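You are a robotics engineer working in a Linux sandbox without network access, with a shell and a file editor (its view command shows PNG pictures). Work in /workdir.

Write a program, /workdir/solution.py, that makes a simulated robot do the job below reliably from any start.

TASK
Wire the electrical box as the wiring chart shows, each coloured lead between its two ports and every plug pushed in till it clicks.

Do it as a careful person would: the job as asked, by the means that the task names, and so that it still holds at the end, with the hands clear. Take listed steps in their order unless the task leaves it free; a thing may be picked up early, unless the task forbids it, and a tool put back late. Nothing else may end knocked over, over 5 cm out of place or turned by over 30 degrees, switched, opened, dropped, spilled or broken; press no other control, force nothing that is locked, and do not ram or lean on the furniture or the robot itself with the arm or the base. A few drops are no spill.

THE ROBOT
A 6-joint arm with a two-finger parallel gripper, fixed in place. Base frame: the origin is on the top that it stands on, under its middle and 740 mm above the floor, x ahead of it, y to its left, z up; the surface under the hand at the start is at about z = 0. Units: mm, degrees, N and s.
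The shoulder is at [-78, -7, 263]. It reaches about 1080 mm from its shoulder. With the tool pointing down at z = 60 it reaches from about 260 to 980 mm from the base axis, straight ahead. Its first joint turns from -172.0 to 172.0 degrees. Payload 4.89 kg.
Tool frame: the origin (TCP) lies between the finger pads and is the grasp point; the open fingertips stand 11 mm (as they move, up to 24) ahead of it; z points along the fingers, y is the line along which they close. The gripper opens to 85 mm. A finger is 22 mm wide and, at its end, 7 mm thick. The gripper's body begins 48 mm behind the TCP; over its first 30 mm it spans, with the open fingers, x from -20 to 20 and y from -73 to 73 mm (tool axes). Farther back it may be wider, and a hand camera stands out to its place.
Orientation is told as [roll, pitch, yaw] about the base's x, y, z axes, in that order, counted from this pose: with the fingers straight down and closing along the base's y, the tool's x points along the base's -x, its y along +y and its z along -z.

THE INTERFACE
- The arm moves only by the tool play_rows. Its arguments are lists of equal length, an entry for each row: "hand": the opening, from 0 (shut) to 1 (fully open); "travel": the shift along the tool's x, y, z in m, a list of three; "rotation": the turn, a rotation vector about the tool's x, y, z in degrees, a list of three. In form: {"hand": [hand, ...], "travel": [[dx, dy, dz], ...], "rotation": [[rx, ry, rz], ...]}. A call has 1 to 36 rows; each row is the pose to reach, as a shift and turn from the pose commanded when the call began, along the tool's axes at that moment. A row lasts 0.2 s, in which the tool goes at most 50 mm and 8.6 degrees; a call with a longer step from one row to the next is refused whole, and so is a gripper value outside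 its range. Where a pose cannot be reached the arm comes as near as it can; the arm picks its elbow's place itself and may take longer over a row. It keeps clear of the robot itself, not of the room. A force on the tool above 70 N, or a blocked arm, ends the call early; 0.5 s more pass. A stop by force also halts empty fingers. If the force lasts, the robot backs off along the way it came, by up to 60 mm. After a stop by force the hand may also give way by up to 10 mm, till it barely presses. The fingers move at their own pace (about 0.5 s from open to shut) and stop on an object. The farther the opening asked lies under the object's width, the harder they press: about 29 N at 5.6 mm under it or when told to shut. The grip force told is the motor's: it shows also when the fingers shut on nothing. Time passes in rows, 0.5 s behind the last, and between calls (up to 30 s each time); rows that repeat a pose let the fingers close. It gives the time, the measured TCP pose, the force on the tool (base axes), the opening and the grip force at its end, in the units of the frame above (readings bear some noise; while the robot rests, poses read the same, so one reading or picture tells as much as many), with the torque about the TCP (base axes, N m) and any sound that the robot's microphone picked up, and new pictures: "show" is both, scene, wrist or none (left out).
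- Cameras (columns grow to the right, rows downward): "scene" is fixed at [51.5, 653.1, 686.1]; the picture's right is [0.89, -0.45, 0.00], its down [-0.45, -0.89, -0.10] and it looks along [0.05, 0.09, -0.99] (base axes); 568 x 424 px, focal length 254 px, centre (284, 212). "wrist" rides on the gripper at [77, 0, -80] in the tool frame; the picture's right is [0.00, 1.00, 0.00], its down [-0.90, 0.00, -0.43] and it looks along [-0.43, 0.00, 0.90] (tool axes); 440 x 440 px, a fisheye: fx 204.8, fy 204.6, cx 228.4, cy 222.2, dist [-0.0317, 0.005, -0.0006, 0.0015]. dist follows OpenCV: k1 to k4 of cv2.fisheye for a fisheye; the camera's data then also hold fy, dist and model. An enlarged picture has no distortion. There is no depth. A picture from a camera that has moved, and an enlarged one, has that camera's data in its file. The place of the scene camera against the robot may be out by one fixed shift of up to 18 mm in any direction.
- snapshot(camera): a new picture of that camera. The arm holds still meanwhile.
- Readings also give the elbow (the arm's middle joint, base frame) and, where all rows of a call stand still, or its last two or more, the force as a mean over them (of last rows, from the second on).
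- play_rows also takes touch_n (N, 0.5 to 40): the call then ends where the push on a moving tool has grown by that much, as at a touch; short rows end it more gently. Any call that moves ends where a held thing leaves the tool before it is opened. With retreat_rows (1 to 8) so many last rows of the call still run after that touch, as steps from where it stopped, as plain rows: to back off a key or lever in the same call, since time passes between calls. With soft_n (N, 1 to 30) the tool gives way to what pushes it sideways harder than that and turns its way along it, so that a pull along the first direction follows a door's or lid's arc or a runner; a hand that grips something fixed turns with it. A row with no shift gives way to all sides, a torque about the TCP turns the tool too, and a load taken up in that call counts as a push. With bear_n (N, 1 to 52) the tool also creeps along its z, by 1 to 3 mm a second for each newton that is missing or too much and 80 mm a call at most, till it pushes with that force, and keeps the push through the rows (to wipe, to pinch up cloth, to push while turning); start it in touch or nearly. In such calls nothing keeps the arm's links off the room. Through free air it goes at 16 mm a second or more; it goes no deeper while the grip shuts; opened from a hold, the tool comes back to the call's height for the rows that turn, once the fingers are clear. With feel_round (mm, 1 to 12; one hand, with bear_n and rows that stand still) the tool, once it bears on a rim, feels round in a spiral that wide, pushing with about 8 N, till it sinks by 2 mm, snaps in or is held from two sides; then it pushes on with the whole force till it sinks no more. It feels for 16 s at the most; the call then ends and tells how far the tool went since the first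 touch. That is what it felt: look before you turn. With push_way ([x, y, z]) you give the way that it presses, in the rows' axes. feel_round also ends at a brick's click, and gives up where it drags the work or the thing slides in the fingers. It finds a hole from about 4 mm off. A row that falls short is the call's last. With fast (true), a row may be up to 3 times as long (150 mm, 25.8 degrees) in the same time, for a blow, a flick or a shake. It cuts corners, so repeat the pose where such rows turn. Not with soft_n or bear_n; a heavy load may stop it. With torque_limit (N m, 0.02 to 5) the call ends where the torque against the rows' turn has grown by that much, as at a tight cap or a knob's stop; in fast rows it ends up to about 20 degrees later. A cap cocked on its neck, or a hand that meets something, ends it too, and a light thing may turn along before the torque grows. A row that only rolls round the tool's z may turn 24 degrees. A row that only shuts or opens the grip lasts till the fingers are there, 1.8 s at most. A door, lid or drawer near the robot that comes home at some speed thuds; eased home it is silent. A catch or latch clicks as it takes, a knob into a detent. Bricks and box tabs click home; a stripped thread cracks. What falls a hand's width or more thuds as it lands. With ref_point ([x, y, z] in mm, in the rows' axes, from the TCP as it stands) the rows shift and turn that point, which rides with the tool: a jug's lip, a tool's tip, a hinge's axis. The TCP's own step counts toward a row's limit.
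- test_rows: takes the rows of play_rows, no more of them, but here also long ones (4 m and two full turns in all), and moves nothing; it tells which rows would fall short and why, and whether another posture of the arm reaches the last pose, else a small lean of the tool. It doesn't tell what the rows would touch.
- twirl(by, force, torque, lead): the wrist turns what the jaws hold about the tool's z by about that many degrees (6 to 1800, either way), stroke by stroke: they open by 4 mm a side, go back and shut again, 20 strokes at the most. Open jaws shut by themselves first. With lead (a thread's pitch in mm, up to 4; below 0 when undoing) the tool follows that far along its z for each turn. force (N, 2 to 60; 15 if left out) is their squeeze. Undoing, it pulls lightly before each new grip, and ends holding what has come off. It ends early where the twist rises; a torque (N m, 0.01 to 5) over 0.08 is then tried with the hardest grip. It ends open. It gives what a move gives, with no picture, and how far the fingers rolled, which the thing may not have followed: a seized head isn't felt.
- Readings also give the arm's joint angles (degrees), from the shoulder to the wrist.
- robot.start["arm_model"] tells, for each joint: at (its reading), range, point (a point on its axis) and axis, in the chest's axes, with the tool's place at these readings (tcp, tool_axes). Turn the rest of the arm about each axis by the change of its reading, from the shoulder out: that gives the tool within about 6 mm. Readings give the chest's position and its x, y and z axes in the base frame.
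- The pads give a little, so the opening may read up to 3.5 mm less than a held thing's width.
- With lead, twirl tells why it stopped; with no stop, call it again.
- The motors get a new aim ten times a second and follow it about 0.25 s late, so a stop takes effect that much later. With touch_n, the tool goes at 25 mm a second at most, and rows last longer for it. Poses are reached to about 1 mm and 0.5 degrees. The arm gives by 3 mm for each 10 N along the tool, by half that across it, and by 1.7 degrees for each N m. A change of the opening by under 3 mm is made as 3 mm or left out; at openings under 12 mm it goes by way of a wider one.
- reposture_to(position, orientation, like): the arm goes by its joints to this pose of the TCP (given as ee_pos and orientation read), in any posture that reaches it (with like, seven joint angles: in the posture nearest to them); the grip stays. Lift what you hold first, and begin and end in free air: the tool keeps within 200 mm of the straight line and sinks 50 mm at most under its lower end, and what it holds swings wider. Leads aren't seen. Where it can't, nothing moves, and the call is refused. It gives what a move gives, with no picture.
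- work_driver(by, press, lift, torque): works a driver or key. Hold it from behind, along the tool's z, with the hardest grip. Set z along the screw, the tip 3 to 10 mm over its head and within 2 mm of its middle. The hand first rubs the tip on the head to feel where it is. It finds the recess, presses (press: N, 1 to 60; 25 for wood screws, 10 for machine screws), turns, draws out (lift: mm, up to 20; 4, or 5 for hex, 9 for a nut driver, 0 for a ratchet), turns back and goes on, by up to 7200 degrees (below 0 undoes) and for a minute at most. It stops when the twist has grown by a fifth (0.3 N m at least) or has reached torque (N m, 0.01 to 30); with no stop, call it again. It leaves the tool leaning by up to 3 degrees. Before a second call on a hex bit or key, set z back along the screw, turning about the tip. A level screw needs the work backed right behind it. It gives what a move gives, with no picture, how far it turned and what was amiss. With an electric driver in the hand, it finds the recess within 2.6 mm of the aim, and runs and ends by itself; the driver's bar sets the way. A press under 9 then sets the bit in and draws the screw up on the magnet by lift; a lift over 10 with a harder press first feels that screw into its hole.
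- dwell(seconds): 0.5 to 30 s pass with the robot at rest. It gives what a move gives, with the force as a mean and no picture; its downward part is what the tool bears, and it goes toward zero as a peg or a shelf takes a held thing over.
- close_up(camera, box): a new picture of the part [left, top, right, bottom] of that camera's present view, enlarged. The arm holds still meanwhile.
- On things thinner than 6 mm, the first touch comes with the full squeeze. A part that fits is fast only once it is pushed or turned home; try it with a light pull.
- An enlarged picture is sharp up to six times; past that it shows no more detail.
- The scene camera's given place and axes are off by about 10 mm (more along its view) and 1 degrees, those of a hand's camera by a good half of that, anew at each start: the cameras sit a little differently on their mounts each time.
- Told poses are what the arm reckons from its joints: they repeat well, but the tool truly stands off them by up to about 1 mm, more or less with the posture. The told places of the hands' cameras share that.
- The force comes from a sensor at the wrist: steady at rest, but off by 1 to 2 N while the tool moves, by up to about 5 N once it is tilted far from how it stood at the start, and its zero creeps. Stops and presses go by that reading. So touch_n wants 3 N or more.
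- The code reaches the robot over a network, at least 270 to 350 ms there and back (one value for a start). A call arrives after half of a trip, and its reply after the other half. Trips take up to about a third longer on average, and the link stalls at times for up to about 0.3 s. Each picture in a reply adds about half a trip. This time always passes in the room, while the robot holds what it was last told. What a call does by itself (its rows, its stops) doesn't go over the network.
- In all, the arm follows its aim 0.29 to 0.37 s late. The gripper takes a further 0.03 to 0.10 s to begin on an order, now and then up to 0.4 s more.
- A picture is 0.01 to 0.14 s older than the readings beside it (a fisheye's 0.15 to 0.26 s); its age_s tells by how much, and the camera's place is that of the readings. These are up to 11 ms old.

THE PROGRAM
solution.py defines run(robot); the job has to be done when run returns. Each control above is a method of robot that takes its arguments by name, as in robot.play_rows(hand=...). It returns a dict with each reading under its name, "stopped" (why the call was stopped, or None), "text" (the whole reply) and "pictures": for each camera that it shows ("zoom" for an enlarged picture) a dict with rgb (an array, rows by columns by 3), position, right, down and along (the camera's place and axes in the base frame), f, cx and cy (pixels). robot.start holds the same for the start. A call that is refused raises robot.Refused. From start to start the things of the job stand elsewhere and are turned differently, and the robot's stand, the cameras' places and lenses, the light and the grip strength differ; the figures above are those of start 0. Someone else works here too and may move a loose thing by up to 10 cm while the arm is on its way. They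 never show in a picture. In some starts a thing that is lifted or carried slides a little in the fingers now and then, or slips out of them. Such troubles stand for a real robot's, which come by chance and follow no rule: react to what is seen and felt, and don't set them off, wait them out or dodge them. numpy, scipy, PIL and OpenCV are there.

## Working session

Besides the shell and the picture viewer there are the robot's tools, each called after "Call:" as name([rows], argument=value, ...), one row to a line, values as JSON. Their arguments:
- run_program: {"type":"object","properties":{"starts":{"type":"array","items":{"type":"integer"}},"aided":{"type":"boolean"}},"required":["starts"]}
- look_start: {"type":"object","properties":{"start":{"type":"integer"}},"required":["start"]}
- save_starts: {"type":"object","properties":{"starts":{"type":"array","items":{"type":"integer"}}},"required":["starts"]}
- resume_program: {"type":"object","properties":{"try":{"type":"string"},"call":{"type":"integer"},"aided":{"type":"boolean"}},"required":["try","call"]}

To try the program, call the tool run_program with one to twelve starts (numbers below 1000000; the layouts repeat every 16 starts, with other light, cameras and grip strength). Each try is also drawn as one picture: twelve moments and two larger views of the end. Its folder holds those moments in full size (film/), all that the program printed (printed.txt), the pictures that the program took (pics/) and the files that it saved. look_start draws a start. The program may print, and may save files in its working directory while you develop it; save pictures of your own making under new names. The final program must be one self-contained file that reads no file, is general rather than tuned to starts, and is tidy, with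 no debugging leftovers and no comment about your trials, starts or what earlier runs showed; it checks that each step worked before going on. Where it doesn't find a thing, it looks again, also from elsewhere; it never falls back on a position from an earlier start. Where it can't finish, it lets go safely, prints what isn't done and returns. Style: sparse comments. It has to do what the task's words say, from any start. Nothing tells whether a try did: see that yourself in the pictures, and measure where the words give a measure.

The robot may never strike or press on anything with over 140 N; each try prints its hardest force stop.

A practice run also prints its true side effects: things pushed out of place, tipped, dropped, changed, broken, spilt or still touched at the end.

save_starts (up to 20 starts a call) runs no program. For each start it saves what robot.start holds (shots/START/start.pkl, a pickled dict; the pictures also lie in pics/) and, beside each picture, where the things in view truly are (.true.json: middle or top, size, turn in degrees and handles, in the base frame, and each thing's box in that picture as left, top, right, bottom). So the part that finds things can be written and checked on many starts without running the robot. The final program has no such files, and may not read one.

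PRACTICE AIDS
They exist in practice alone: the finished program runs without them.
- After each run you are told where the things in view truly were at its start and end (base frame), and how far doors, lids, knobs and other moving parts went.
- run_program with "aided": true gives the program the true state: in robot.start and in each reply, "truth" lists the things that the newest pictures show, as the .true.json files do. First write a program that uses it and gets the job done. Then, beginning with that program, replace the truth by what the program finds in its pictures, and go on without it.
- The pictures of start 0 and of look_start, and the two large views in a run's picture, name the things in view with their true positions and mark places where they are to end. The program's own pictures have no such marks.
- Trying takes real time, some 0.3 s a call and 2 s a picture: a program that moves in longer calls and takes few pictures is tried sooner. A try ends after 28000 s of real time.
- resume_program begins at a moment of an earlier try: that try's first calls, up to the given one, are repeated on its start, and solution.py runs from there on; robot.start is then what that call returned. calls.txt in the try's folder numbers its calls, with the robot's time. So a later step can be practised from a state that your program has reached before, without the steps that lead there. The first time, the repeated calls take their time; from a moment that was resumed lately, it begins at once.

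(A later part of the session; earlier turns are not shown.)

```bash
cd /workdir && cat src/b_arm.py && cat b_twist.py && cat mkres.py && cat b_work.py
```

```text
# ---------------------------------------------------------------- the arm

HOME = np.array([-170.0, 0.0, 220.0, 0.0, 10.0, 0.0])


def hand_spheres(opening):
    """Rows of (x, y, z, radius) in tool axes that cover the hand behind the pads."""
    half = opening / 2
    rows = [(0, 0, -78, 24), (0, 0, -115, 40), (0, 0, -150, 40), (0, 0, -190, 42),
            (84, 0, -92, 24), (55, 0, -115, 10), (-43, 0, -98, 18), (-43, 0, -116, 18)]
    for side, x in itertools.product((-1, 1), (-8, 8)):
        rows += [(0.5 * x, side * (half + 7), -2, 8), (x, side * (half + 12), -20, 12),
                 (x, side * (half + 24), -27, 11), (x, side * (half / 2 + 39), -48, 12),
                 (x, side * (half / 4 + 55), -70, 13), (x, side * 28, -76, 14)]
    return np.array(rows, float)


class Arm:
    """Moves the tool along checked paths and takes pictures with the wrist camera."""

    def __init__(self, robot):
        self.robot = robot
        self.reading = robot.start
        self.frame = Frame()
        self.mount = np.zeros(6)
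        self.opening = min(FULL_OPEN, robot.start["grip_width"])
        self.aim = self.measured()
        self.heard = ""
        self.solids = []
        self.lens = {k: v for k, v in robot.start["pictures"]["wrist"].items() if k != "rgb"}
        self.size = robot.start["pictures"]["wrist"]["rgb"].shape[0]
        camera = View(self.lens, self.frame)
        self.camera_place = self.aim[1].T @ (camera.place - self.aim[0])
        self.camera_axes = self.aim[1].T @ camera.axes
        self._measure_links(robot.start)

    def _measure_links(self, start):
        model = start["arm_model"]
        base, shoulder, _, elbow, wrist1, wrist2, flange = np.array(model["point"]) + start["chest position"]
        side, tool = np.array(model["axis"][1]), np.array(model["axis"][6])
        wrist3 = flange - tool * ((flange - wrist2) @ tool)
        self.base = base
        self.upper = np.linalg.norm(np.cross(elbow - shoulder, side))
        self.fore = np.linalg.norm(np.cross(wrist1 - elbow, side))
        self.offsets = [(p - base) @ side for p in (shoulder, elbow, wrist3)]
        self.wrist = np.linalg.norm(wrist3 - wrist2)
        self.tool = np.linalg.norm(np.array(model["tcp"]) + start["chest position"] - wrist3)
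        self.ranges = np.array(model["range"], float)

    def measured(self):
        angles = Rot.from_euler("xyz", self.reading["orientation"], degrees=True)
        return np.array(self.reading["ee_pos"], float), angles.as_matrix() @ DOWN

    def to_base(self, poses):
        return np.asarray(poses)[..., :3] @ self.frame.axes.T + self.frame.origin, self.frame.axes @ tool_axes(poses)

    def to_bench(self, place, axes):
        return self.unwound(np.concatenate([self.frame.axes.T @ (place - self.frame.origin),
                                            angles_of(self.frame.axes.T @ axes @ DOWN)]))

    @property
    def pose(self):
        return self.to_bench(*self.measured())

    @property
    def width(self):
        return self.reading["grip_width"]

    @property
    def force(self):
        return self.frame.axes.T @ np.array(self.reading.get("mean force", self.reading["ft_force"]), float)

    def solve(self, poses):
        """Inverse kinematics in the start's posture: joint angles and spheres along the links."""
        place, axes = self.to_base(np.atleast_2d(poses))
        along = axes[:, :, 2]
        wrist3 = place - self.tool * along
        out = wrist3 - self.base
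        swing = np.arctan2(out[:, 1], out[:, 0]) - np.arcsin(np.clip(self.offsets[2] / np.hypot(*out[:, :2].T), -1, 1))
        radial = np.stack([np.cos(swing), np.sin(swing), 0 * swing], 1)
        side = np.cross(UP, radial)
        link = unit(np.cross(along, side))
        wrist2 = wrist3 - self.wrist * link
        reach, rise = np.sum((wrist2 - self.base) * radial, 1), wrist2[:, 2] - self.base[2]
        cosine = (reach ** 2 + rise ** 2 - self.upper ** 2 - self.fore ** 2) / (2 * self.upper * self.fore)
        bend = np.arccos(np.clip(cosine, -1, 1))
        lean = np.arctan2(reach, rise) - np.arctan2(self.fore * np.sin(bend), self.upper + self.fore * np.cos(bend))
        roll = np.arctan2(np.sum(along * np.cross(link, -axes[:, :, 0]), 1), np.sum(link * -axes[:, :, 0], 1))
        elbow = self.base + self.upper * (radial * np.sin(lean)[:, None] + UP * np.cos(lean)[:, None])
        wrist1 = wrist2 - side * (self.offsets[2] - self.offsets[1])
        centres = [wrist3, wrist3 - 15 * along, wrist2, wrist2 - 15 * link, wrist1, wrist1 - 15 * side,
                   (wrist1 + wrist2) / 2, elbow + side * self.offsets[0]]
        centres += [wrist1 + t * (elbow - wrist1) for t in (0.15, 0.3, 0.45, 0.6, 1.0)]
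        centres = (np.stack(centres, 1) - self.frame.origin) @ self.frame.axes
        return np.degrees(np.stack([swing, lean, bend, roll], 1)), centres

    def unwound(self, pose):
        """The same pose, with its heading counted so that the last joint stays within its range."""
        pose = np.array(pose, float)
        swing, _, _, roll = self.solve(pose)[0][0]
        straight = swing - roll - self.frame.values[3]
        pose[3] = straight + wrap(pose[3] - straight)
        return pose

    def turns_by(self, start, end, angle):
        """Whether the wrist gets from one pose to another by about this turn, and not the other way round."""
        return abs(self.unwound(end)[3] - self.unwound(start)[3] - angle) < 90

    def within_joints(self, poses):
        joints = self.solve(poses)[0]
        limits = self.ranges[[0, 1, 3, 6]] + [[2, -2], [2, -2], [10, 0], [2, -2]]
        return bool(np.all(joints > limits[:, 0]) and np.all(joints < limits[:, 1]))

    def clearance(self, poses, opening, tips=False, table=True, also=()):
        """The least distance of the links and the hand, with or without its fingertips, from solids and table."""
        poses = np.atleast_2d(poses)
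        links, hand = self.solve(poses)[1], hand_spheres(opening)
        if tips:
            hand = np.concatenate([hand, [(x, y * (opening / 2 + 3), z, 6) for x in (-6, 6) for y in (-1, 1) for z in (8, 18)]])
        centres = np.concatenate([poses[:, None, :3] + hand[:, :3] @ tool_axes(poses).transpose(0, 2, 1), links], 1)
        radii = np.concatenate([hand[:, 3], np.full(links.shape[1], 58.0)])
        gaps = [solid.distance(centres) for solid in [*self.solids, *also]] + [centres[..., 2] + 1e3 * (not table)]
        return float(np.min(np.array(gaps) - radii))

    def line(self, start, poses, step, swing=7.0, ease=1):
        """Rows through the poses; running means over so many rows ease the ends and the corners."""
        points = np.array([start] + [self.unwound(p) for p in poses])
        change = np.diff(points, axis=0)
        cost = np.maximum(np.linalg.norm(change[:, :3], axis=1) / step, np.linalg.norm(change[:, 3:], axis=1) / swing)
        knots = np.concatenate([[0], np.cumsum(cost + 1e-6)])
        count = math.ceil(knots[-1])
        window = np.ones(ease if count > 2 else 1)
        window = np.convolve(window, window) if ease > 3 else window
        at = np.arange(2 - len(window), count + len(window)) / count * knots[-1]
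        return np.stack([np.convolve(np.interp(at, knots, column), window / window.sum(), "valid") for column in points.T], 1)

    def _relative(self, rows, opening):
        place, axes = self.to_base(rows)
        turns = Rot.from_matrix(self.aim[1].T @ axes).as_rotvec(degrees=True)
        for last, this in zip(turns, turns[1:]):
            if np.linalg.norm(this - last) > 200:
                this -= 360 * unit(this if this.any() else -last)
        return dict(hand=[float(np.clip(opening / FULL_OPEN, 0, 1))] * len(rows),
                    travel=((place - self.aim[0]) @ self.aim[1] / 1000).tolist(), rotation=turns.tolist())

    def reaches(self, poses):
        """Asks the robot whether it can go through the poses without meeting itself."""
        if not self.within_joints(poses):
            return False
        rows = [self.to_bench(*self.aim)]
        for pose in poses:
            change = self.unwound(pose) - rows[-1]
            parts = 1 + int(abs(change[3]) // 80)
            rows += [rows[-1] + change * (k + 1) / parts for k in range(parts)]
        try:
            return "fall short" not in self.robot.test_rows(**self._relative(np.array(rows[1:]), self.opening))["text"]
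        except self.robot.Refused:
            return False

    def route(self, goal, opening, then=(), heights=(150, 230, 90, 300)):
        """A clear way to a pose over the leads, from where further poses can be reached too; or None."""
        start = self.to_bench(*self.aim)
        margin = min(12.0, self.clearance([start, goal], opening, True) - 1.0)
        if not self.within_joints([goal, *then]) or self.clearance(goal, opening, True) < 5:
            return None
        ways = [[raised(start, height), raised(goal, height), goal] for height in heights]
        ways.insert(0 if np.linalg.norm(goal[:3] - start[:3]) < 60 else 1, [goal])
        upright = pose_at(raised(start, 230)[:3], start[3])
        ways += [[raised(start, 150), HOME, raised(goal, 150), goal], [upright, HOME, raised(goal, 150), goal], [HOME, goal]]
        clear = (way for way in ways if self.clearance(self.line(start, way, 15.0), opening, True) > margin)
        return next((way for way in itertools.islice(clear, 4 if then else 8) if self.reaches([*way, *then])), None)

    def travel(self, goal, opening, **options):
        way = self.route(goal, opening, **options)
        return way is not None and not self.follow(way, opening=opening, rest=2)

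    def _play(self, rows, **options):
        self.reading = self.robot.play_rows(**self._relative(rows, self.opening), **options)
        text = self.reading["text"]
        self.heard += " ".join(line for line in text.splitlines() if line.startswith("heard"))
        stopped = self.reading["stopped"] or ("out of reach" if "out of reach" in text else None)
        self.aim = self.measured() if stopped or "bear_n" in options else self.to_base(rows[-1])
        return stopped

    def follow(self, poses, step=45.0, ease=2, opening=None, rest=0, **options):
        """Goes through the poses; returns why it was stopped, or None."""
        if opening is not None:
            self.opening = opening
        rows = self.line(self.to_bench(*self.aim), poses, step, ease=ease)
        rows = np.concatenate([rows, np.repeat(rows[-1:], rest, 0)])
        while len(rows):
            count = min(36, len(rows))
            while abs(rows[count - 1, 3] - rows[0, 3]) > 140:
                count -= 1
            stopped = self._play(rows[:count], **options)
            if stopped:
                return stopped
            rows = rows[count:]
        return None

    def go(self, poses, **options):
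        stopped = self.follow(poses, **options)
        if stopped:
            raise Trouble(stopped)

    def settle(self, pose, tolerance=0.35):
        """Takes out what is left between the tool and a pose that it has just been sent to."""
        for _ in range(2):
            error = self.pose - self.unwound(pose)
            if np.linalg.norm(error[:3]) < tolerance and np.abs(error[3:]).max() < 0.4:
                break
            self.aim = self.measured()
            self.go([pose], rest=2)

    def grip(self, opening):
        self.opening = opening
        self._play(np.repeat([self.to_bench(*self.aim)], 3, 0))

    def press(self, way, force, rows=5, **options):
        """Stands still and bears with the force along a way given in the bench frame."""
        way = self.aim[1].T @ self.frame.axes @ way
        return self._play(np.repeat([self.to_bench(*self.aim)], rows, 0), bear_n=force, push_way=way.tolist(), **options)

    def camera(self, pose=None):
        """The wrist camera at a pose, without a picture."""
        place, axes = self.measured() if pose is None else self.to_base(pose)
        right, down, along = (axes @ self.camera_axes).T
        lens = dict(self.lens, position=place + axes @ self.camera_place, right=right, down=down, along=along)
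        return View(lens, self.frame, self.mount)

    def look(self, points, margin=4.0):
        """An enlarged wrist picture that takes in the points; the arm is at rest and free."""
        uv = self.camera().project(points).reshape(-1, 2)
        low, high = uv.min(0), uv.max(0)
        half = float(np.clip((high - low).max() / 2 + margin, self.size / 12, self.size * 0.3))
        u, v = np.clip((low + high) / 2, half, self.size - half)
        reply = self.robot.close_up(camera="wrist", box=[int(u - half), int(v - half), int(u + half), int(v + half)])
        self.aim = self.measured()
        return View(reply["pictures"]["zoom"], self.frame, self.mount)

COL = "white"
TURNS = (205, 205)
def run(robot):
  job = resumed_job(robot); arm, hand = job.arm, job.hand
  colour = COLOURS.index(COL)
  for theta in TURNS + (None,):
    job.survey(0)
    plug, sight = job.examine([p for p in job.table.plugs if p.colour == colour][0])
    print("seen", plug.pose.round(), plug.on_side)
    if theta is None or not plug.on_side: return
    anchor = job.anchor(colour)
    at = lambda d, z=45, h=180: pose_at([anchor[0] - d, anchor[1], z], h)
    for flip, sign in itertools.product((0, 180), (1, -1)):
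        grasp = Grasp(0, 0, flip, 0, 5.2); grip = grasp.local(plug, True)
        top = [compose(at(120, 285, 180 + sign * theta * k / 4), grip) for k in range(5)]
        if arm.turns_by(grasp.pose(plug), top[0], -job.bend(plug)) and arm.turns_by(top[0], top[-1], sign * theta) and arm.travel(shifted(grasp.pose(plug), 45 * UP), GRASP_OPENING, then=[grasp.pose(plug), *top]):
            break
    else:
        print("no grasp"); return
    plug = settle_plug(plug, [sight, hand.look(plug.place + CORNERS * [30, 30, 7])])
    hand.close_on(plug, grasp, 45 * UP)
    print("width", arm.width, flip, sign)
    hand.move([raised(hand.plug_pose, 45), at(250), at(250, 160), at(120, 285)], step=20, rest=3)
    print(arm.force.round(1))
    hand.move([at(120, 285, 180 + sign * theta * k / 4) for k in range(5)], step=20, rest=3)
    print(arm.force.round(1)); robot.snapshot(camera="scene")
    hand.move([at(120, 285, 180 + sign * theta * k / 4) for k in range(5)][::-1], step=20, rest=3)
    hand.move([at(250, 160), at(300, 45)], step=20)
    hand.move([at(345)], step=2, touch_n=3.5)
    place = at(265, 12) + [0, 50, 0, -30, 0, 0]
    hand.move([shifted(place, 15 * UP)], step=10, rest=2)
    hand.move([place], step=4, touch_n=4)
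    hand.release()
"""python3 mkres.py RUN TIME body  -> src/x_res.py, prints the call to resume from (the survey logged at TIME)"""
import sys,re
run,t,body=sys.argv[1],int(sys.argv[2]),sys.argv[3]
L=open(f'runs/{run}/log.txt').read()
cal=re.search(r'CAL \[([^\]]*)\] \[([^\]]*)\]',L)
ch=re.search(r'chart \[([^\]]*)\]',L)
seated=set()
for l in L.splitlines():
    m=re.match(r'(\d+)s (SEATED|GONE) (\d+)',l)
    if m and int(m[1])<=t: (seated.add)(int(m[3]))
calls=[l.split() for l in open(f'runs/{run}/calls.txt')]
call=[c[0] for c in calls if c[3]=='close_up' and float(c[1])<t+1][-1]
tup=lambda s:tuple(map(float,s.split()))
src=open('src/y_resume.py').read()+f'''

def resumed_job(robot):
    arm = resumed(robot, {tup(cal[1])}, {tup(cal[2])}); arm.opening = GRASP_OPENING
    job = Job.__new__(Job); job.arm = arm; job.seated = {{}}; job.furniture = list(arm.solids) + [CHART_ROOM]
    job.tried = {seated or 'set()'}; job.laid = np.zeros(6); job.attempts = [collections.Counter() for _ in COLOURS]
    job.misses = []; job.presses = collections.Counter(); job.gauged = True
    job.far = -np.sign((arm.frame.axes.T @ -arm.frame.origin)[1])
    job.hand = Hand(arm, neutral_tint(arm.look(GROUND)))
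    job.wiring = np.array({[int(x) for x in ch[1].split()]}).reshape(6, 2)
    arm.solids = list(job.furniture)
    for port in job.tried: job.note(port, int(np.argwhere(job.wiring == port)[0, 0]))
    return job
'''+open(body).read()
open('src/x_res.py','w').write(src)
print(run,'call',call,sorted(seated))

def run(robot):
    global ROUNDS
    ROUNDS = 3
    job = resumed_job(robot)
    job.work()
    job.survey(0)
    print(sorted(job.seated))
```

```bash
cd /workdir && sed -n 1,380p src/g_job.py
```

```text
# ---------------------------------------------------------------- holding a plug

SEATED = -16.5
SEARCH = ((0, 0), (0, 1.2), (0, -1.2), (1.2, 0), (-1.2, 0), (0, 2.5), (0, -2.5))
SIDE_FACE = grid([-15.5, 0, -6.5], [1, 0, 0], [0, 0, 1], 32, 14)


def plug_at(port, depth):
    return pose_at(PORTS[port] + [depth, 0, 0])


def before(port):
    """Where a plug waits to go in: a little high, so that it hides the hole from the camera."""
    return shifted(plug_at(port, -44), 7.5 * UP)


class Hand:
    """Takes plugs, carries them and pushes them home. The grip is the tool's pose in the held plug's axes."""

    def __init__(self, arm, tint):
        self.arm, self.tint = arm, tint
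        self.held = self.grip = self.way_out = self.taken_at = None
        self.cords = []
        self.roll = 52.0

    def look(self, points, margin=4.0):
        return Sight(self.arm.look(points, margin), self.tint)

    @property
    def plug_pose(self):
        return compose(self.arm.pose, inverse(self.grip))

    def approach(self, pose):
        """The offset from which the open hand can come to a pose, from above or along its fingers; or None."""
        if self.arm.clearance(pose, GRASP_OPENING) < 4:
            return None
        for offset in (45 * UP, -45 * tool_axes(pose)[:, 2]):
            poses = [shifted(pose, share * offset) for share in np.linspace(0, 1, 6)]
            if self.arm.within_joints(poses) and self.arm.clearance(poses, GRASP_OPENING, True, False, self.cords) > 3:
                return offset
        return None

    def suits(self, port, grip):
        """Whether the hand, with this grip, can push a plug home."""
        pose = compose(plug_at(port, SEATED), grip)
        across, _, along = tool_axes(pose).T
        front = pose[0] + FINGER_TIP * along[0] + FINGER_HALF * abs(across[0])
        face = SIDE_FACE + [SEATED, 0, 0] + PORTS[port] - pose[:3]
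        bite = np.sum((np.abs(face @ across) < FINGER_HALF) & (face @ along < FINGER_TIP))
        return front < -1.5 and along[0] > 0.2 and bite > 45 and self.arm.within_joints(pose) and self.arm.clearance(pose, 18) > 4

    def close_on(self, plug, grasp, offset):
        """Comes down on a plug from the offset and grips it."""
        arm, pose = self.arm, grasp.pose(plug)
        arm.go([shifted(pose, 0.4 * offset)], step=15)
        if arm.follow([pose], step=5, touch_n=6):
            if np.linalg.norm(arm.pose[:3] - pose[:3]) > 3:
                raise Trouble("a finger came down on something")
            pose = shifted(pose, 3 * UP)
            arm.go([pose], rest=1)
            log("TOUCHED")
        arm.grip(0)
        log("width", arm.width, arm.pose - arm.unwound(pose), arm.force)
        if not 12 < arm.width < 24:
            arm.follow([shifted(pose, 6 * UP)])
            raise Trouble("the fingers did not close on the plug")
        lift = np.linalg.norm((pose - compose(plug.upright, grasp.local(plug)))[:3])
        self.held, self.grip = plug, shifted(grasp.local(plug, True), lift * UP)
        self.way_out, self.taken_at = 0.7 * offset, arm.pose

    @property
    def holds_flat(self):
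        return abs(self.arm.width - 2 * BODY[1]) < 0.65

    @property
    def holds_edgewise(self):
        return self.arm.width < BODY[1] + BODY[2]

    @property
    def holds_reversed(self):
        return abs(wrap(self.grip[3])) > 90

    def winding(self, poses):
        """How far the wrist would turn the held plug on a way through poses of its own."""
        return np.ptp([self.arm.unwound(compose(pose, self.grip))[3] for pose in poses])

    def move(self, poses, **options):
        """Moves the held plug through poses of its own; returns why it was stopped, or None."""
        stopped = self.arm.follow([compose(pose, self.grip) for pose in poses], **options)
        if self.arm.width < 10:
            self.grip = None
            raise Trouble("the plug slipped out")
        return stopped

    def carry(self, ways, then=()):
        """Draws the plug out and takes the first clear way, a list of legs (poses, step, ease); false if there is none."""
        arm = self.arm
        out = shifted(self.plug_pose, self.way_out * (1 if arm.within_joints(shifted(arm.pose, self.way_out)) else 0.3))
        for way in ways:
            poses = [compose(pose, self.grip) for pose in [out] + [pose for leg in way for pose in leg[0]]]
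            if arm.within_joints(poses) and arm.clearance(arm.line(poses[0], poses[1:], 15.0), 18) > 4 and arm.reaches([*poses, *then]):
                log("carry", *[pose[:4] for leg in way for pose in leg[0]])
                for leg, step, ease in [([out], 15, 2), *way]:
                    stopped = self.move(leg, step=step, ease=ease)
                    if stopped:
                        raise Trouble(stopped)
                return True
        return False

    def check_grip(self):
        """Sees how the plug sits in the fingers; returns how far that moved its nose."""
        expected = Plug(self.held.colour, self.plug_pose)
        sight = self.look(expected.points(CORNERS * [24, 16, 16]))
        sight.chroma *= ramp(sight.light - np.percentile(sight.light, 90), -1.15, -0.85)
        freedom = np.array([2, 0.5, 0.3, 1, 0.4, 1] if self.holds_reversed else [2, 0.5, 1, 1, 2, 1])
        fits = [fit_plug(Plug(expected.colour, expected.pose + [0, 0, 0, 0, tilt, 0]), [sight],
                         (spread, 0.4, spread, 0.5, 2 * spread, 0.5), (2.0, 1.0, 0.5, 0.3), (expected.pose, freedom))
                for tilt, spread in ((0, 1.0), (-10, 4.0), (10, 4.0))]
        seen = max(fits, key=lambda fit: fit.score - strain(fit.pose, expected.pose, freedom) / 2)
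        log("held", sight.view.number, seen.pose - expected.pose, [f.score for f in fits], self.arm.width)
        if seen.score < 0.2:
            raise Trouble("the plug was not seen in the fingers")
        self.grip = compose(inverse(seen.pose), self.arm.pose)
        return np.linalg.norm((seen.points([26, 0, 0]) - expected.points([26, 0, 0]))[1:])

    def line_up(self, port):
        """Holds the plug before its port; false if it has slid too far in the fingers to be pushed home."""
        for _ in range(3):
            self.move([before(port)], step=8, rest=2)
            moved = self.check_grip()
            if not self.suits(port, self.grip):
                log("SLID")
                return False
            if moved < 2:
                break
        return True

    def push_home(self, port, offset=0.0):
        """Pushes the held plug in, bearing down a little as the arm gives upwards; returns if its nose entered and if it clicked."""
        arm = self.arm
        arm.heard = ""
        self.move([shifted(plug_at(port, SEATED + 3.5), offset)], step=2.5, touch_n=13, rest=1)
        log("push", self.plug_pose[0], arm.force, arm.heard)
        entered = self.plug_pose[0] > SEATED - 6
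        if entered:
            arm.press(unit(np.array([1, 0, -0.25])), 28)
            log("press", self.plug_pose[0], arm.force, arm.heard, self.plug_pose[1:] - plug_at(port, 0)[1:])
            arm.follow([shifted(arm.pose, [0.38 * np.clip(arm.force[0], -19, -10), 0, 0])], rest=1)
            log("eased", self.plug_pose[0], arm.force)
        return entered, "snap" in arm.heard

    def insert(self, port):
        """Pushes the plug in and lets it go; without a click, tries a little to each side. False if it is still held."""
        self.way_out = np.array([-40.0, 0, 10])
        offsets = [pair for pair in SEARCH if not (self.holds_reversed and pair[0])]
        while offsets and self.line_up(port):
            offset = np.array([0, *offsets.pop(0)])
            near = shifted(plug_at(port, -34), offset)
            self.move([near], step=8, rest=2)
            self.arm.settle(compose(near, self.grip))
            entered, clicked = self.push_home(port, offset)
            if clicked:
                self.release()
                return True
            if entered:
                offsets.sort(key=lambda pair: pair[1] >= 0)
            self.move([near], step=6)
        log("NOTIN")
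        return False

    def press_again(self, plug, port):
        """Takes a plug that stands out of its port and pushes it home."""
        for grasp in PLUGGING_GRASPS:
            grip = grasp.local(plug, True)
            pose = compose(plug.pose, grip)
            if self.suits(port, grip) and self.arm.travel(shifted(pose, -45 * tool_axes(pose)[:, 2]), GRASP_OPENING, then=[pose]):
                self.arm.go([pose], step=5, touch_n=6)
                self.arm.grip(0)
                self.held, self.grip = plug, grip
                self.push_home(port)
                self.release()
                return
        raise Trouble("no grasp reaches the plug in its port")

    def take_cord(self, colour, pose):
        """Pinches a cord that lies below the hand."""
        tip = pose[:3] + FINGER_TIP * tool_axes(pose)[:, 2]
        points = tip * [1, 1, 0] + grid([-8, -12, 3], [1, 0, 0], [0, 1, 0], 17, 25) @ turn([pose[3], 0, 0]).T
        across = self.look(points, 10).leads(points)[colour].mean(1)
        if not 2 < across.sum() < 12:
            raise Trouble("the cord is not where it was")
        self.arm.go([shifted(pose, (np.average(np.arange(25), weights=across) - 12) * ahead(pose[3] + 90))], step=5, opening=18, touch_n=6)
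        self.arm.grip(0)
        log("cord", across.sum(), self.arm.width)
        if not 0.8 < self.arm.width < 8:
            raise Trouble("the fingers did not close on the cord")

    def release(self):
        """Opens the fingers where they are and draws them back, along their length or upwards."""
        arm = self.arm
        arm.grip(max(GRASP_OPENING, arm.width + 6))
        self.grip = None
        pose = arm.to_bench(*arm.aim)
        back, up = shifted(pose, -45 * tool_axes(pose)[:, 2]), shifted(pose, 45 * UP)
        arm.follow([back if pose[0] > -70 or arm.clearance(back, GRASP_OPENING) > 10 else up], step=15, rest=1)

    def rolled(self, place, roll):
        """The pose from which a plug that is held by its wide faces can fall flat at a place; None if the arm can't get there."""
        pose = pose_at([*place[:2], 22], place[3], 0, roll)
        hand = [compose(shifted(pose, up * UP), self.grip) for up in (30, 6)]
        return pose if self.arm.clearance(hand, GRASP_OPENING) > 4 and self.arm.reaches(hand) else None

    def lay_down(self, place):
        """Sets the held plug on the table; one that is held by its wide faces is rolled over, each time the other way."""
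        arm, pose = self.arm, pose_at([*place[:2], BODY[2] + 0.5], place[3])
        if self.holds_edgewise:
            rolled = (self.rolled(place, roll) for roll in sorted((self.roll, -self.roll), key=lambda roll: abs(roll - place[5]) > 80))
            pose = next((option for option in rolled if option is not None), pose)
            log("ROLL", pose[5])
            self.roll = -(pose[5] or self.roll)
        while arm.clearance(compose(pose, self.grip), GRASP_OPENING) < 3 and pose[2] < 60:
            pose[2] += 2
        self.move([shifted(pose, 12 * UP)], step=15)
        if self.move([pose], step=4, touch_n=4):
            self.move([shifted(self.plug_pose, 4 * UP)], rest=1)
        self.release()

    def let_go(self):
        """Lays down what is still held, in the open, and draws the hand back."""
        if self.grip is not None and self.arm.width > 10:
            now = self.plug_pose
            place = now if now[2] < 25 else pose_at((np.clip(now[0], -270, -160), now[1], 30), now[3])
            try:
                self.move([pose_at((*place[:2], now[2]), now[3]), place], step=25)
                self.lay_down(place)
                return
            except Trouble:
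                pass
        if self.arm.pose[2] < 140 or self.arm.opening < GRASP_OPENING:
            self.release()


# ---------------------------------------------------------------- the job

HANG = 390.0
LANE = -250.0
TAUT = LEAD_LENGTH + 42
SIDEWAYS = (25, 30)
SWEEP = ((-152, -22, 230, -15, 1.0), (-116, -85, 165, -25, 0.8), (-100, -25, 70, -10, 0.2))
LAID_CORD = np.array([(-20, 0), (-85, -6), (-150, -45), (-195, -40), (-228, 15), (-268, 122)])
SURVEY_POSES = np.array([(-93, 0, 350, 0, 0, 0), (-130, 90, 330, 15, 0, 0), (-130, -90, 300, -15, 0, 0)], float)
INSPECTION_POSES = np.array([(-70, 0, 250, 0, 20, 0), (-80, 40, 260, 10, 20, 0), (-80, -40, 260, -10, 20, 0)], float)
GAUGE_POSES = np.array([(50, 0, 330, 0, 0, 0), (45, 25, 270, 0, 0, 0), (20, 0, 300, 0, 0, 0)], float)
TOP_FACE = grid([-12, -5, BODY[2]], [4, 0, 0], [0, 5, 0], 7, 3)
HOPELESS = 14.0
TUG = 5.5
CROSSING = 5.0
ROUNDS = 80
PATIENCE = 12


class Job:
    def __init__(self, arm):
        self.arm = arm
        self.seated = {}
        self.tried = set()
        self.laid = np.zeros(len(COLOURS))
        self.attempts = [collections.Counter() for _ in COLOURS]
        self.misses = []
        self.presses = collections.Counter()
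        self.gauged = False
        find_box(arm)
        self.far = -np.sign((arm.frame.axes.T @ -arm.frame.origin)[1])
        self.visit(SURVEY_POSES, 0)
        self.hand = Hand(arm, neutral_tint(arm.look(GROUND)))
        self.wiring = read_chart(arm, self.hand.tint)
        self.furniture = list(arm.solids)
        log("chart", self.wiring.ravel(), arm.solids[-1].place)

    def open_ports(self, colour):
        return [port for port in self.wiring[colour] if port not in self.seated]

    def anchor(self, colour):
        """Where the cord of a lead leaves its one seated plug, or None."""
        return next((PORTS[port] + [-40, 0, 0] for port in self.wiring[colour] if port in self.seated), None)

    def note(self, port, colour):
        """Records the colour seated in a port, or with None that the port is empty."""
        self.seated.pop(port, None)
        if colour is not None:
            self.seated[port] = Plug(colour, plug_at(port, SEATED))
        self.arm.solids = self.furniture + [Block((-21, -8, -6), (16, 8, 6), plug.pose) for plug in self.seated.values()]
        self.hand.cords = [Block((-75, -10, -25), (-16, 10, 4), plug.pose) if port > 5 else Block((-45, -3, -8), (-16, 3, 2), plug.pose)
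                           for port, plug in self.seated.items()]

    def tries_at(self, colour, place, reach=15):
        """How often a plug of this colour has been gone for, in vain, at about this place."""
        return sum(other == colour and np.linalg.norm((there - place)[:2]) < reach for other, there in self.misses)

    def visit(self, poses, vantage):
        if not any(self.arm.travel(pose, GRASP_OPENING) for pose in np.roll(poses, -vantage, 0)):
            raise Trouble("there is no way to a place above the mat")

    def port_sights(self, ports):
        """Enlarged pictures of these ports, one for each half of the box, as (port, sight)."""
        for half in ([port for port in sorted(ports) if side * PORTS[port, 1] > 0] for side in (1, -1)):
            if half:
                yield from itertools.product(half, [self.hand.look(PORTS[half, None] + [-15, 0, 0] + CORNERS * [32, 20, 10])])

    def inspect(self, vantage):
        """Sees which of the ports worked on still hold their plugs."""
        self.visit(INSPECTION_POSES, vantage)
        for port, sight in self.port_sights(self.tried):
            plug = Plug(int(np.argwhere(self.wiring == port)[0, 0]), plug_at(port, SEATED))
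            shown = sight.view.sample(plug.points(TOP_FACE), sight.mask(plug.colour)).mean()
            hole = hole_response(sight.view, PORTS[port], 2, 2, 4)[0].max()
            if hole > 0.85 and port in self.seated or hole < 0.85 and (shown < 0.5 or hole > 0.55): log("GONE" if hole > 0.85 else "doubt", port, shown, hole, sight.view.number)
            if hole > 0.85 or shown > 0.3:
                self.note(port, None if hole > 0.85 else plug.colour)

    def gauge(self):
        """Looks down on the plugs; returns those that stand out of their ports, by port."""
        proud = dict(self.seated)
        for vantage in (0, 1):
            self.visit(GAUGE_POSES, vantage)
            fits = {port: fit_plug(self.seated[port], [sight], (2.5, 0.5, 0, 1.5, 0, 0), (2.0, 1.0, 0.5))
                    for port, sight in self.port_sights(self.seated)}
            log("gauge", *[f"{port}:{fit.place[0] - SEATED:.1f}/{fit.heading:.1f}/{fit.score:.2f}" for port, fit in sorted(fits.items())])
            usual = np.median([fit.place[0] for fit in fits.values()])
            proud = {port: fits[port] for port in proud if fits[port].place[0] < usual - 0.55 and self.presses[port] < 2}
            if not proud:
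                break
        return proud

    def survey(self, vantage):
        self.visit(SURVEY_POSES, vantage)
        reach = 470 if vantage == 0 else 540
        spans = [(135, reach), (-165, 165), (-reach, -135)]
        sights = [self.hand.look(np.array([[x, y, 0] for x in (TABLE_EDGE, 50) for y in span])) for span in spans]
        wanted = [len(self.open_ports(colour)) for colour in range(len(COLOURS))]
        self.table = Table(sights, spans, wanted, list(self.seated.values()), self.furniture,
                           lambda plug: 0.15 * self.tries_at(plug.colour, plug.place))
        log("survey", sights[0].view.number, *self.table.plugs)

    def curl(self, plug):
        """The side to which the cord bends from this plug: 1 for its left, -1 for its right."""
        other = self.table.partner(plug)
        return self.far if other is None else math.copysign(1, (other.place - plug.place) @ plug.axes[:, 1])

    def bend(self, plug):
        """How far the cord has turned on its way from the seated plug to this one."""
        bend = wrap(plug.heading + 180)
        looped = abs(bend) > 120 and bend * (plug.place[1] - self.anchor(plug.colour)[1]) > 0
        return bend - looped * math.copysign(360, bend)

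    def laying_costs(self):
        """By loose lead and side of its curl, what laying it next and the rest after it would cross and cover."""
        table, loose = self.table, frozenset(colour for colour in range(len(COLOURS)) if self.anchor(colour) is None)
        crossed, covered, handles = {}, {}, {}
        for colour, side in itertools.product(loose, (-1, 1)):
            cord = LAID_CORD * [1, side] + [0, PORTS[self.wiring[colour, 0], 1]]
            crossed[colour, side] = {other: ramp(table.litter([other], cord, 24), 0.2, 1.5) for other in loose}
            covered[colour, side] = table.beside(band(cord, 4) | band(cord[:2], 30), 26)
            handles[colour, side] = {plug for plug in table.plugs if plug.colour == colour and self.curl(plug) == side}
        against = np.interp(self.far * PORTS[self.wiring[:, 0], 1], (-160, -32), (2.5, 7.0))
        over = {(colour, other): self.burden(colour, [other]) for colour in loose for other in loose}

        def laying(colour, side, left, barred):
            left = left - {colour}
            barred = frozenset(plug for plug in barred | covered[colour, side] if plug.colour in left)
            return against[colour] * (side != self.far) + 2.5 * sum(crossed[colour, side][other] for other in left) + rest(left, barred)

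        @functools.cache
        def rest(left, barred):
            return min((laying(colour, side, left, barred) + 10 * (handles[colour, side] <= barred) + CROSSING * sum(over[colour, other] for other in left)
                        for colour in left for side in (-1, 1)), default=0.0)
        barred = table.beside(table.masks[[colour for colour in range(len(COLOURS)) if colour not in loose]].any(0), 22)
        costs = {key: laying(*key, loose, barred) for key in crossed}
```

```bash
cd /workdir && sed -n 380,730p src/g_job.py
```

```text
        costs = {key: laying(*key, loose, barred) for key in crossed}
        return {key: cost - min(costs.values()) for key, cost in costs.items()}

    def direct(self, plug, grasp, port):
        """Whether a grasp serves to push the plug home, with no long way round for the wrist."""
        if plug.on_side or grasp not in PLUGGING_GRASPS:
            return False
        attempts = self.attempts[plug.colour]
        if grasp.lean[0] and (grasp.low > 2 or abs(plug.upright[4]) > 5 or attempts["all"] < attempts["reverse again at"]):
            return False
        grip = grasp.local(plug, True)
        swing = self.arm.unwound(grasp.pose(plug))[3] - self.arm.unwound(compose(plug_at(port, SEATED), grip))[3]
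        return abs(swing) < 200 and self.hand.suits(port, grip)

    def grasps(self, plug, sight, port):
        """The clear grasps of a plug as (cost, grasp, approach), best first; needing a second pick costs more."""
        around = surroundings(plug, sight, self.table.others(plug), [other.colour for other in self.seated.values()])
        anchor, stiff = self.anchor(plug.colour), {0: False, 180: False}
        if plug.on_side and anchor is not None:
            stiff = {flip: not self.arm.turns_by(pose_at(plug.place, plug.heading + flip), pose_at(anchor + TAUT * ahead(180), 180 + flip), -self.bend(plug))
                     for flip in stiff}
        costs = np.array([grasp.cost(self.direct(plug, grasp, port)) + grasp.obstruction(plug, around) + 2 * stiff[grasp.lean[0]]
                          + 0.5 * self.attempts[plug.colour][grasp.lean] + HOPELESS * (plug.on_side and abs(grasp.lean[1]) > 20)
                          for grasp in GRASPS])
        for k in np.argsort(costs)[:150]:
            offset = self.hand.approach(GRASPS[k].pose(plug))
            if offset is not None:
                yield costs[k], GRASPS[k], offset

    def on_top(self, colour):
        self.laid[colour] = self.laid.max() + 1

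    def burden(self, colour, others):
        """How many of the other leads lie over this one: those laid later; for untouched leads, the pictures tell."""
        def lead(other):
            seen = 0 if self.laid[colour] and self.laid[other] else self.table.breaks(colour, other) - self.table.breaks(other, colour)
            return seen or self.laid[other] - self.laid[colour]
        return sum(lead(other) > 0 for other in others if other != colour and self.table.meet(colour, other))

    def in_lane(self, plug):
        """Whether a loose lead lies stretched out already, with this plug in front of its port."""
        other = self.table.partner(plug)
        aside = abs(plug.place[1] - PORTS[self.wiring[plug.colour, 0], 1])
        return other is not None and other.place[0] < min(-190, plug.place[0] - 60) and aside < 40 and abs(wrap(plug.heading)) < 35

    def due(self):
        """The next port of each lead that is to be filled now; plugs in the upper row would bar the hand from the lower."""
        left = {colour: self.open_ports(colour)[0] for colour in range(len(COLOURS))
                if self.open_ports(colour) and self.attempts[colour]["all"] < 2 * PATIENCE}
        ports = {colour: port for colour, port in left.items() if self.attempts[colour]["all"] < PATIENCE} or left
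        return {colour: port for colour, port in ports.items() if port < 6} or ports

    def choose(self, due):
        """The lead that is best worked on next, and its plug to take; without a plug, its cord is to be taken."""
        laying, options = self.laying_costs(), []
        for colour, port in due.items():
            costs = [(TUG + 3 * self.attempts[colour]["tug"] + laying.get((colour, self.far), 0) + 4 * (port < 6), 0, None)]
            for plug in [plug for plug in self.table.plugs if plug.colour == colour]:
                tries = self.tries_at(colour, plug.place)
                effort = next(self.grasps(plug, self.table.sight_of(plug), port), (HOPELESS,))[0] + 3 * max(0, 0.8 - plug.score) + 3 * tries
                if effort < HOPELESS:
                    cost = effort + (-4 if self.in_lane(plug) and tries < 2 else laying.get((colour, self.curl(plug)), 0))
                    costs.append((cost - 2 * (port > 5) * ramp(plug.place[0], -210, -160), effort, plug))
            cost, effort, plug = min(costs, key=lambda option: option[0])
            cost += CROSSING * (1 + (port > 5)) * self.burden(colour, due) + 0.4 * self.attempts[colour]["all"]
            if port < 6:
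                # A lead that is hard to take gets no easier while others are laid over it.
                cost -= 0.65 * min(effort, 6.5)
                cost += 0.4 * sum(0 < self.far * (PORTS[other, 1] - PORTS[port, 1]) < 130 for other in due.values())
            options.append((cost, colour, plug))
        log("costs", [(COLOURS[c], cost, self.burden(c, due), "tug" * (p is None)) for cost, c, p in options])
        return min(options, key=lambda option: option[0])[1:]

    def examine(self, plug):
        """Looks at a plug from nearby."""
        inward = unit(np.array([-170, 0, 0]) - plug.place * [1, 1, 0] + 1e-3)
        views = itertools.product((0, 60, 120), (plug.heading + 40 * (self.tries_at(plug.colour, plug.place) - 1), 0), (130, 190))
        if not any(self.arm.travel(pose_at(plug.place + inward * aside + UP * height - ahead(heading) * 10, heading, 10), GRASP_OPENING)
                   for aside, heading, height in views):
            raise Trouble("there is no way to look at the plug")
        sight = self.hand.look(plug.place + CORNERS * [58, 58, 0])
        found = find_plugs(sight, plug.colour, plug.place[:2] - 25, plug.place[:2] + 25, list(self.seated.values()), self.furniture)
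        found = [p for p in found if p.score > (0.45 if p.colour != WHITE else 0.55 if on_mat(p.place, -25) else 0.7)]
        log("examine", sight.view.number, *found)
        if not found:
            raise Trouble("the plug is not where it was")
        return settle_plug(max(found, key=lambda p: p.score - np.linalg.norm(p.place - plug.place) / 60), [sight]), sight

    def reach_for(self, plug, sight, port):
        """Brings the open hand before a plug, for the best grasp that the arm can reach."""
        refused = set()
        for cost, grasp, offset in self.grasps(plug, sight, port):
            if cost > HOPELESS:
                raise Trouble("other leads lie on the plug")
            pose = grasp.pose(plug)
            if grasp.lean not in refused and self.arm.travel(shifted(pose, offset), GRASP_OPENING, then=[pose]):
                self.attempts[plug.colour][grasp.lean] += 1
                log("grasp", plug, cost, grasp.lean, grasp.along, grasp.low, offset)
                return grasp, offset
            refused.add(grasp.lean)
        raise Trouble("no grasp reaches the plug")

    def pick(self, plug, port):
        """Takes hold of a plug; true if the hold serves to push it home."""
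        seen, (plug, sight) = plug.place, self.examine(plug)
        partner = self.table.partner(plug)
        if plug.on_side and partner and not self.tries_at(plug.colour, partner.place) and self.tries_at(plug.colour, seen) == 1:
            self.misses += 2 * [(plug.colour, seen)]
            raise Trouble("the plug lies on its side; its partner may do better")
        sights = [sight]
        for _ in range(3):
            grasp, offset = self.reach_for(plug, sight, port)
            sights.append(self.hand.look(plug.place + CORNERS * [30, 30, 7]))
            planned, plug = plug, settle_plug(plug, sights)
            log("nearer", sights[-1].view.number, plug)
            if plug.score < 0.65 * planned.score or np.linalg.norm(plug.place - planned.place) > 10:
                raise Trouble("the plug has been moved")
            if plug.on_side == planned.on_side and self.hand.approach(grasp.pose(plug)) is not None:
                self.hand.close_on(plug, grasp, offset)
                self.on_top(plug.colour)
                return self.hand.holds_flat and self.direct(plug, grasp, port) and self.hand.suits(port, self.hand.grip)
        raise Trouble("the plug lies otherwise than it seemed")

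    def lane_ways(self, port, goal):
        """Ways that lift a loose lead clear, slowly lest it swing, and lay its other end flat behind the lane of the port."""
        hand, plug, y = self.hand, self.hand.held, PORTS[port, 1]
        if hand.plug_pose[2] > 30 or self.in_lane(plug) and not hand.holds_edgewise:
            yield [([pose_at((-100, y, 70)), goal], 20, 3)]
        side, below = self.curl(plug), (self.table.partner(plug) or plug).place
        for aside, (inward, height), turned in itertools.product((130, 90, 50), ((0.0, HANG), (0.3, HANG), (0.6, HANG - 30)), (0, 25, 45)):
            lift = pose_at((np.clip(below[0] + 30, -190, -90), below[1] * (1 - inward), 280), plug.upright[3] * (1 - inward))
            if hand.winding([hand.plug_pose, lift]) > 150:
                lift[3] = plug.heading
            top = pose_at([LANE, y + side * aside, height] + 45 * ahead(side * turned), side * turned, 0, goal[5])
            landed = pose_at((top[0], top[1] - side * 8, 302), *top[3:])
            sweep = [pose_at((x, y + side * across, z), side * (heading + share * turned), 0, goal[5])
                     for x, across, z, heading, share in SWEEP] + [goal]
            if hand.winding([top, *sweep]) < 150:
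                yield [([lift], 30, 3), ([raised(lift, height)], 8, 2), ([top], 22, 5), ([landed], 15, 3), (sweep, 25, 5)]

    def low_ways(self, goal):
        """Ways to a place in front of the box that keep a plugged cord slack, and draw it out from under others first."""
        now, anchor = self.hand.plug_pose, self.anchor(self.hand.held.colour)
        height = goal[2] + 30 if goal[2] > 30 else 45
        among_cords = self.hand.cords and now[0] > -165 and abs(now[1]) < 260
        hub = goal[:2] if anchor is None else anchor[:2] - [150 if among_cords else 110, 0]
        for share, back in ((0.8 if among_cords else 0.3, 0), (0.6, 0), (0.3, 40), (0.9, 40)):
            start = pose_at([*(now[:2] + share * (hub - now[:2]) - [back, 0]), 115 if among_cords else min(height, 100)], now[3])
            yield [([raised(now, 115)] * bool(among_cords and now[2] < 30) + [start, pose_at((min(goal[0], -120), goal[1], height), goal[3]),
                     shifted(goal, [-35 * (goal[2] > 30), 0, 10]), goal], 30, 3)]

    def resting_places(self):
        """Places that suit the cord of the held plug, each with the turn that leads there without a loop."""
        plug, anchor = self.hand.held, self.anchor(self.hand.held.colour)
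        if anchor is None:
            heading = np.clip(wrap(plug.heading), -45, 45)
            for x, y in itertools.product(range(-110, -201, -30), range(-280, 281, 20)):
                yield pose_at((x, y, 30), heading), heading - wrap(plug.heading)
            return
        for side, (x, heading), aside in itertools.product((-1, 1), ((-195, 65), (-220, 85), (-245, 100), (-265, 115)), (30, 60, 90, 120, 145)):
            yield pose_at((x, anchor[1] + side * aside, 30), side * heading), side * (heading - 180) - self.bend(plug)

    def crowding(self, place):
        """How much of other leads lies where the held plug would be laid and taken again."""
        strangers = [colour for colour in range(len(COLOURS)) if colour != self.hand.held.colour]
        return self.table.litter(strangers, [place[:3] - 20 * ahead(place[3]), place[:3] + 10 * ahead(place[3])], 65)

    def serves(self, place, port, flip):
        """Whether a plug laid at a place could be taken there, with the hand turned so, and pushed home."""
        there = Plug(self.hand.held.colour, pose_at([*place[:2], BODY[2]], place[3]))
        grasp = next((grasp for grasp in PLUGGING_GRASPS[::4] if grasp.lean[0] == flip and self.direct(there, grasp, port)), None)
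        poses = [shifted(grasp.pose(there), [0, 25 * side, 0]) for side in (-1, 1) if grasp]
        return bool(poses) and all(self.hand.approach(pose) is not None for pose in poses) and self.arm.reaches(poses)

    def free_places(self, port):
        """Places with little else on them, from which the held plug can be taken for its port; best first."""
        arm, hand, plug = self.arm, self.hand, self.hand.held
        options = [(np.linalg.norm(place[:2] - plug.place[:2]) / 75 + abs(swing) / 120 + 3 * ramp(abs(swing), 100, 160) + 0.4 * self.crowding(place)
                    + 1.5 * max(0, self.tries_at(plug.colour, place[:3], 75) - 1), place, swing) for place, swing in self.resting_places()]
        for (_, place, swing), flip in sorted(itertools.product(options, (0, 180)), key=lambda pair: pair[0][0] + pair[1] / 90):
            held = [compose(raised(place, height), hand.grip) for height in (30, 45)]
            if (arm.turns_by(hand.taken_at, held[0], swing) and arm.within_joints(held) and arm.clearance(held, GRASP_OPENING) > 12
                    and self.serves(place, port, flip) and not (hand.holds_edgewise and hand.rolled(place, hand.roll) is None)):
                yield place, swing

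    def overshoot(self, place, swing):
        """How far to go past a place and back: a bent cord springs back, and a partner that is pushed along stays too near."""
        plug, partner = self.hand.held, self.table.partner(self.hand.held)
        if partner is None:
            return pose_at((0, 0, 5), np.clip(0.6 * swing, -45, 45))
        towards = unit((partner.place - plug.place) * [1, 1, 0])
        return pose_at(towards * np.clip(0.5 * (place[:3] - plug.place) @ towards, 0, 60) + 5 * UP)

    def staging_ways(self, port):
        """Ways to where the held plug can be taken better: before its port, in the open, or at least nearer the middle."""
        hand = self.hand
        if self.anchor(hand.held.colour) is None and (hand.holds_flat or hand.holds_edgewise):
            places = [pose_at((x, PORTS[port, 1] + aside, 30)) for aside in (0, -25, 25) for x in (-100, -80, -125)]
            places = list(itertools.islice((place for place in sorted(places, key=self.crowding) if self.serves(place, port, 0)), 2))
            for roll, place in itertools.product((hand.roll, -hand.roll, 0) if hand.holds_edgewise else (0,), places):
                yield from self.lane_ways(port, place + [0, 0, 0, 0, 0, roll])
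        for place, swing in itertools.islice(self.free_places(port), 6):
            for share, way in itertools.product((1.0, 0.5, 0.0), self.low_ways(place)):
                yield way + [([place + share * self.overshoot(place, swing)], 20, 1), ([place], 20, 1)]
        now = hand.plug_pose
        for share, height in itertools.product((0.45, 0.25), (max(now[2], 30), 115)):
            goal = pose_at([*(now[:2] + share * (np.array([-260, 0]) - now[:2])), height], now[3])
            yield [([raised(now, height), goal, pose_at([*goal[:2], 30], now[3])], 20, 3)]

    def stretch(self):
        """Gently draws the plugged cord of the held plug taut, to take out its kinks, and eases it to a place on the mat."""
        arm, hand, plug = self.arm, self.hand, self.hand.held

        def out(length, aside, height, turned=0, roll=0):
            return pose_at([*(self.anchor(plug.colour) + length * ahead(180 + aside))[:2], height], 180 + aside + turned, 0, roll)
        sides = sorted((-1, 1), key=lambda side: self.crowding(out(265, SIDEWAYS[0] * side, 0)))
        for roll, aside, side in itertools.product((hand.roll, -hand.roll) if hand.holds_edgewise else (0,), (0, -20, 20, -40, 40), sides):
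            slack, taut = out(TAUT - 120, aside, 30), out(TAUT, aside, 45, 0, roll)
            rolled, place = out(TAUT - 70, aside, 45, 0, roll), out(265, aside / 2 + SIDEWAYS[0] * side, 34, SIDEWAYS[1] * side, roll)
            pull = [compose(pose, hand.grip) for pose in (slack, rolled, taut, place, shifted(place, -6 * UP))]
            if (arm.turns_by(hand.taken_at, pull[0], aside - self.bend(plug)) and arm.within_joints(pull) and np.ptp([arm.unwound(p)[3] for p in pull]) < 120
                    and arm.clearance(pull, GRASP_OPENING) > 4 and hand.carry(self.low_ways(slack), then=pull)):
                hand.move([rolled], step=20, rest=1)
                hand.move([taut], step=2, touch_n=4)
                log("STRETCH", aside, hand.plug_pose, arm.force)
                hand.move([out(TAUT - 45, aside, 45, 0, roll), place], step=12)
                return True
        return False

    def transfer(self, plug, port):
        """Plugs a plug in; one that cannot be held for that is laid where it can."""
        hand, loose = self.hand, self.anchor(plug.colour) is None
        if self.pick(plug, port) and hand.carry(self.lane_ways(port, before(port)) if loose else self.low_ways(before(port))):
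            self.tried.add(port)
            if hand.insert(port):
                self.note(port, plug.colour)
                self.attempts[plug.colour].clear()
                self.misses = [miss for miss in self.misses if miss[0] != plug.colour]
                log("SEATED", port)
                return
            if hand.holds_reversed:
                self.attempts[plug.colour]["reverse again at"] = self.attempts[plug.colour]["all"] + 4
        kinked = not loose and (hand.holds_edgewise or self.attempts[plug.colour]["all"] % 4 == 0) and hand.plug_pose[2] < 30
        if not (kinked and self.stretch() or hand.carry(self.staging_ways(port))):
            raise Trouble("there is no way to carry the plug")
        hand.lay_down(hand.plug_pose)
        log("STAGED")

    def still_end(self, colour):
        """The end of a lead that is to stay where it is while the other is drawn out."""
        plugs = sorted((plug for plug in self.table.plugs if plug.colour == colour), key=lambda plug: self.curl(plug) == self.far)
        cells = MAP[self.table.masks[colour]]
        if self.anchor(colour) is not None or not len(cells):
            return self.anchor(colour)
        return plugs[self.attempts[colour]["tug"] % len(plugs)].place if plugs else cells[cells[:, 0].argmax()]

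    def pulls(self, colour, pose, hold, origin):
        """Ways to pull a cord so that its loose end follows onto the open mat, with their costs."""
        stub, depth = LEAD_LENGTH + 20 - hold.length, 160 if self.anchor(colour) is None else 230
        strangers = [other for other in range(len(COLOURS)) if other != colour]
        for x, y in itertools.product(range(-130, -281, -15), range(-330, 331, 20)):
            goal = np.array([x, y, hold.point[2]])
            span, trail = np.linalg.norm(goal - origin), hold.end - goal
            slack = span < 0.85 * hold.length or self.anchor(colour) is None
            if slack and np.linalg.norm(trail) > np.linalg.norm(hold.end - hold.point) + 45:
                end = goal + trail * min(1.0, stub / np.linalg.norm(trail))
                cost = abs(end[0] + depth) / 25 + max(0, abs(end[1]) - 260) / 25 + max(0, 0.7 * hold.length - span) / 40
                cost += np.linalg.norm(goal - hold.point) / 150 + 0.3 * self.table.litter(strangers, [goal, end], 50)
                goal = pose + pose_at(goal - hold.point + 3 * UP, np.clip(wrap(bearing(trail) - bearing(hold.end - hold.point)), -30, 30))
                yield cost, [shifted((7 * pose + goal) / 8, 16 * UP), shifted(goal, 14 * UP), goal]

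    def tug(self, colour):
        """Brings a lead into the open by its cord, where its plugs are hidden or out of reach."""
        self.survey(0)
        arm, origin = self.arm, self.still_end(colour)
        holds = self.table.cord_holds(colour, origin)
        holds = holds[2 * self.attempts[colour]["tug"]::2][:12] + holds[:4] + holds[-4:]
        self.attempts[colour]["tug"] += 1
        for tilt, hold, flip in itertools.product((0, 25, -25), holds, (0, 180)):
            pose = Grasp(tilt, 0, flip, 0, 1).pose(Plug(colour, pose_at([*hold.point[:2], BODY[2]], hold.heading)))
            offset = self.hand.approach(pose)
            if offset is None:
                continue
            options = sorted(self.pulls(colour, pose, hold, origin), key=lambda pair: pair[0])
            ways = (way for _, way in options[:25] if arm.within_joints(way) and all(abs(arm.unwound(p)[3] - arm.unwound(pose)[3]) < 90 for p in way)
                    and arm.clearance(arm.line(pose, way, 15.0), GRASP_OPENING, also=self.hand.cords) > 4)
            for way in itertools.islice(ways, 3):
                if arm.travel(shifted(pose, offset), GRASP_OPENING, then=[pose, *way]):
                    log("TUG", COLOURS[colour], pose, hold.length, hold.end, way[-1])
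                    self.hand.take_cord(colour, pose)
                    arm.go(way, step=12, ease=4, rest=1)
                    self.hand.release()
                    self.on_top(colour)
                    return
        raise Trouble("no part of the cord can be taken")

    def step(self, vantage):
        """Does the next thing that the pictures call for; returns the vantage to look from next, or None at the end."""
        if self.tried:
            self.inspect(vantage)
        due = self.due()
        if self.seated and (not due or min(due.values()) > 5 and max(self.seated) < 6 and not self.gauged):
            for port, plug in self.gauge().items():
                log("PROUD", port, plug)
                self.presses[port] += 1
                self.hand.press_again(plug, port)
                return 0
            self.gauged = True
        if not due:
            return None
        self.survey(vantage)
        colour, plug = self.choose(due)
        if plug is None and vantage == 0:
            return 1 + self.attempts[colour]["tug"] % 2
        self.attempts[colour]["all"] += 1
        if plug is None:
            self.tug(colour)
        else:
            log("next", plug, due[colour])
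            self.misses.append((colour, plug.place))
            self.transfer(plug, due[colour])
        return 0

    def work(self):
        vantage = 0
        for _ in range(ROUNDS):
            try:
                vantage = self.step(vantage)
            except (Trouble, self.arm.robot.Refused) as trouble:
                log("TROUBLE", trouble)
                self.hand.let_go()
                vantage = 0
            if vantage is None:
                break
        self.visit(SURVEY_POSES, 0)


def run(robot):
    job = None
    try:
        job = Job(Arm(robot))
        job.work()
    except (Trouble, robot.Refused) as trouble:
        print("Stopped:", trouble)
    if job is None:
        print("Not done: no lead is plugged in.")
        return
    job.survey(0)  # debug
    missing = [f"{COLOURS[colour]} in {PORT_NAMES[port]}" for colour in range(len(COLOURS)) for port in job.open_ports(colour)]
    print("Not done: " + ", ".join(missing) if missing else "All six leads are plugged in as the chart shows.")
```

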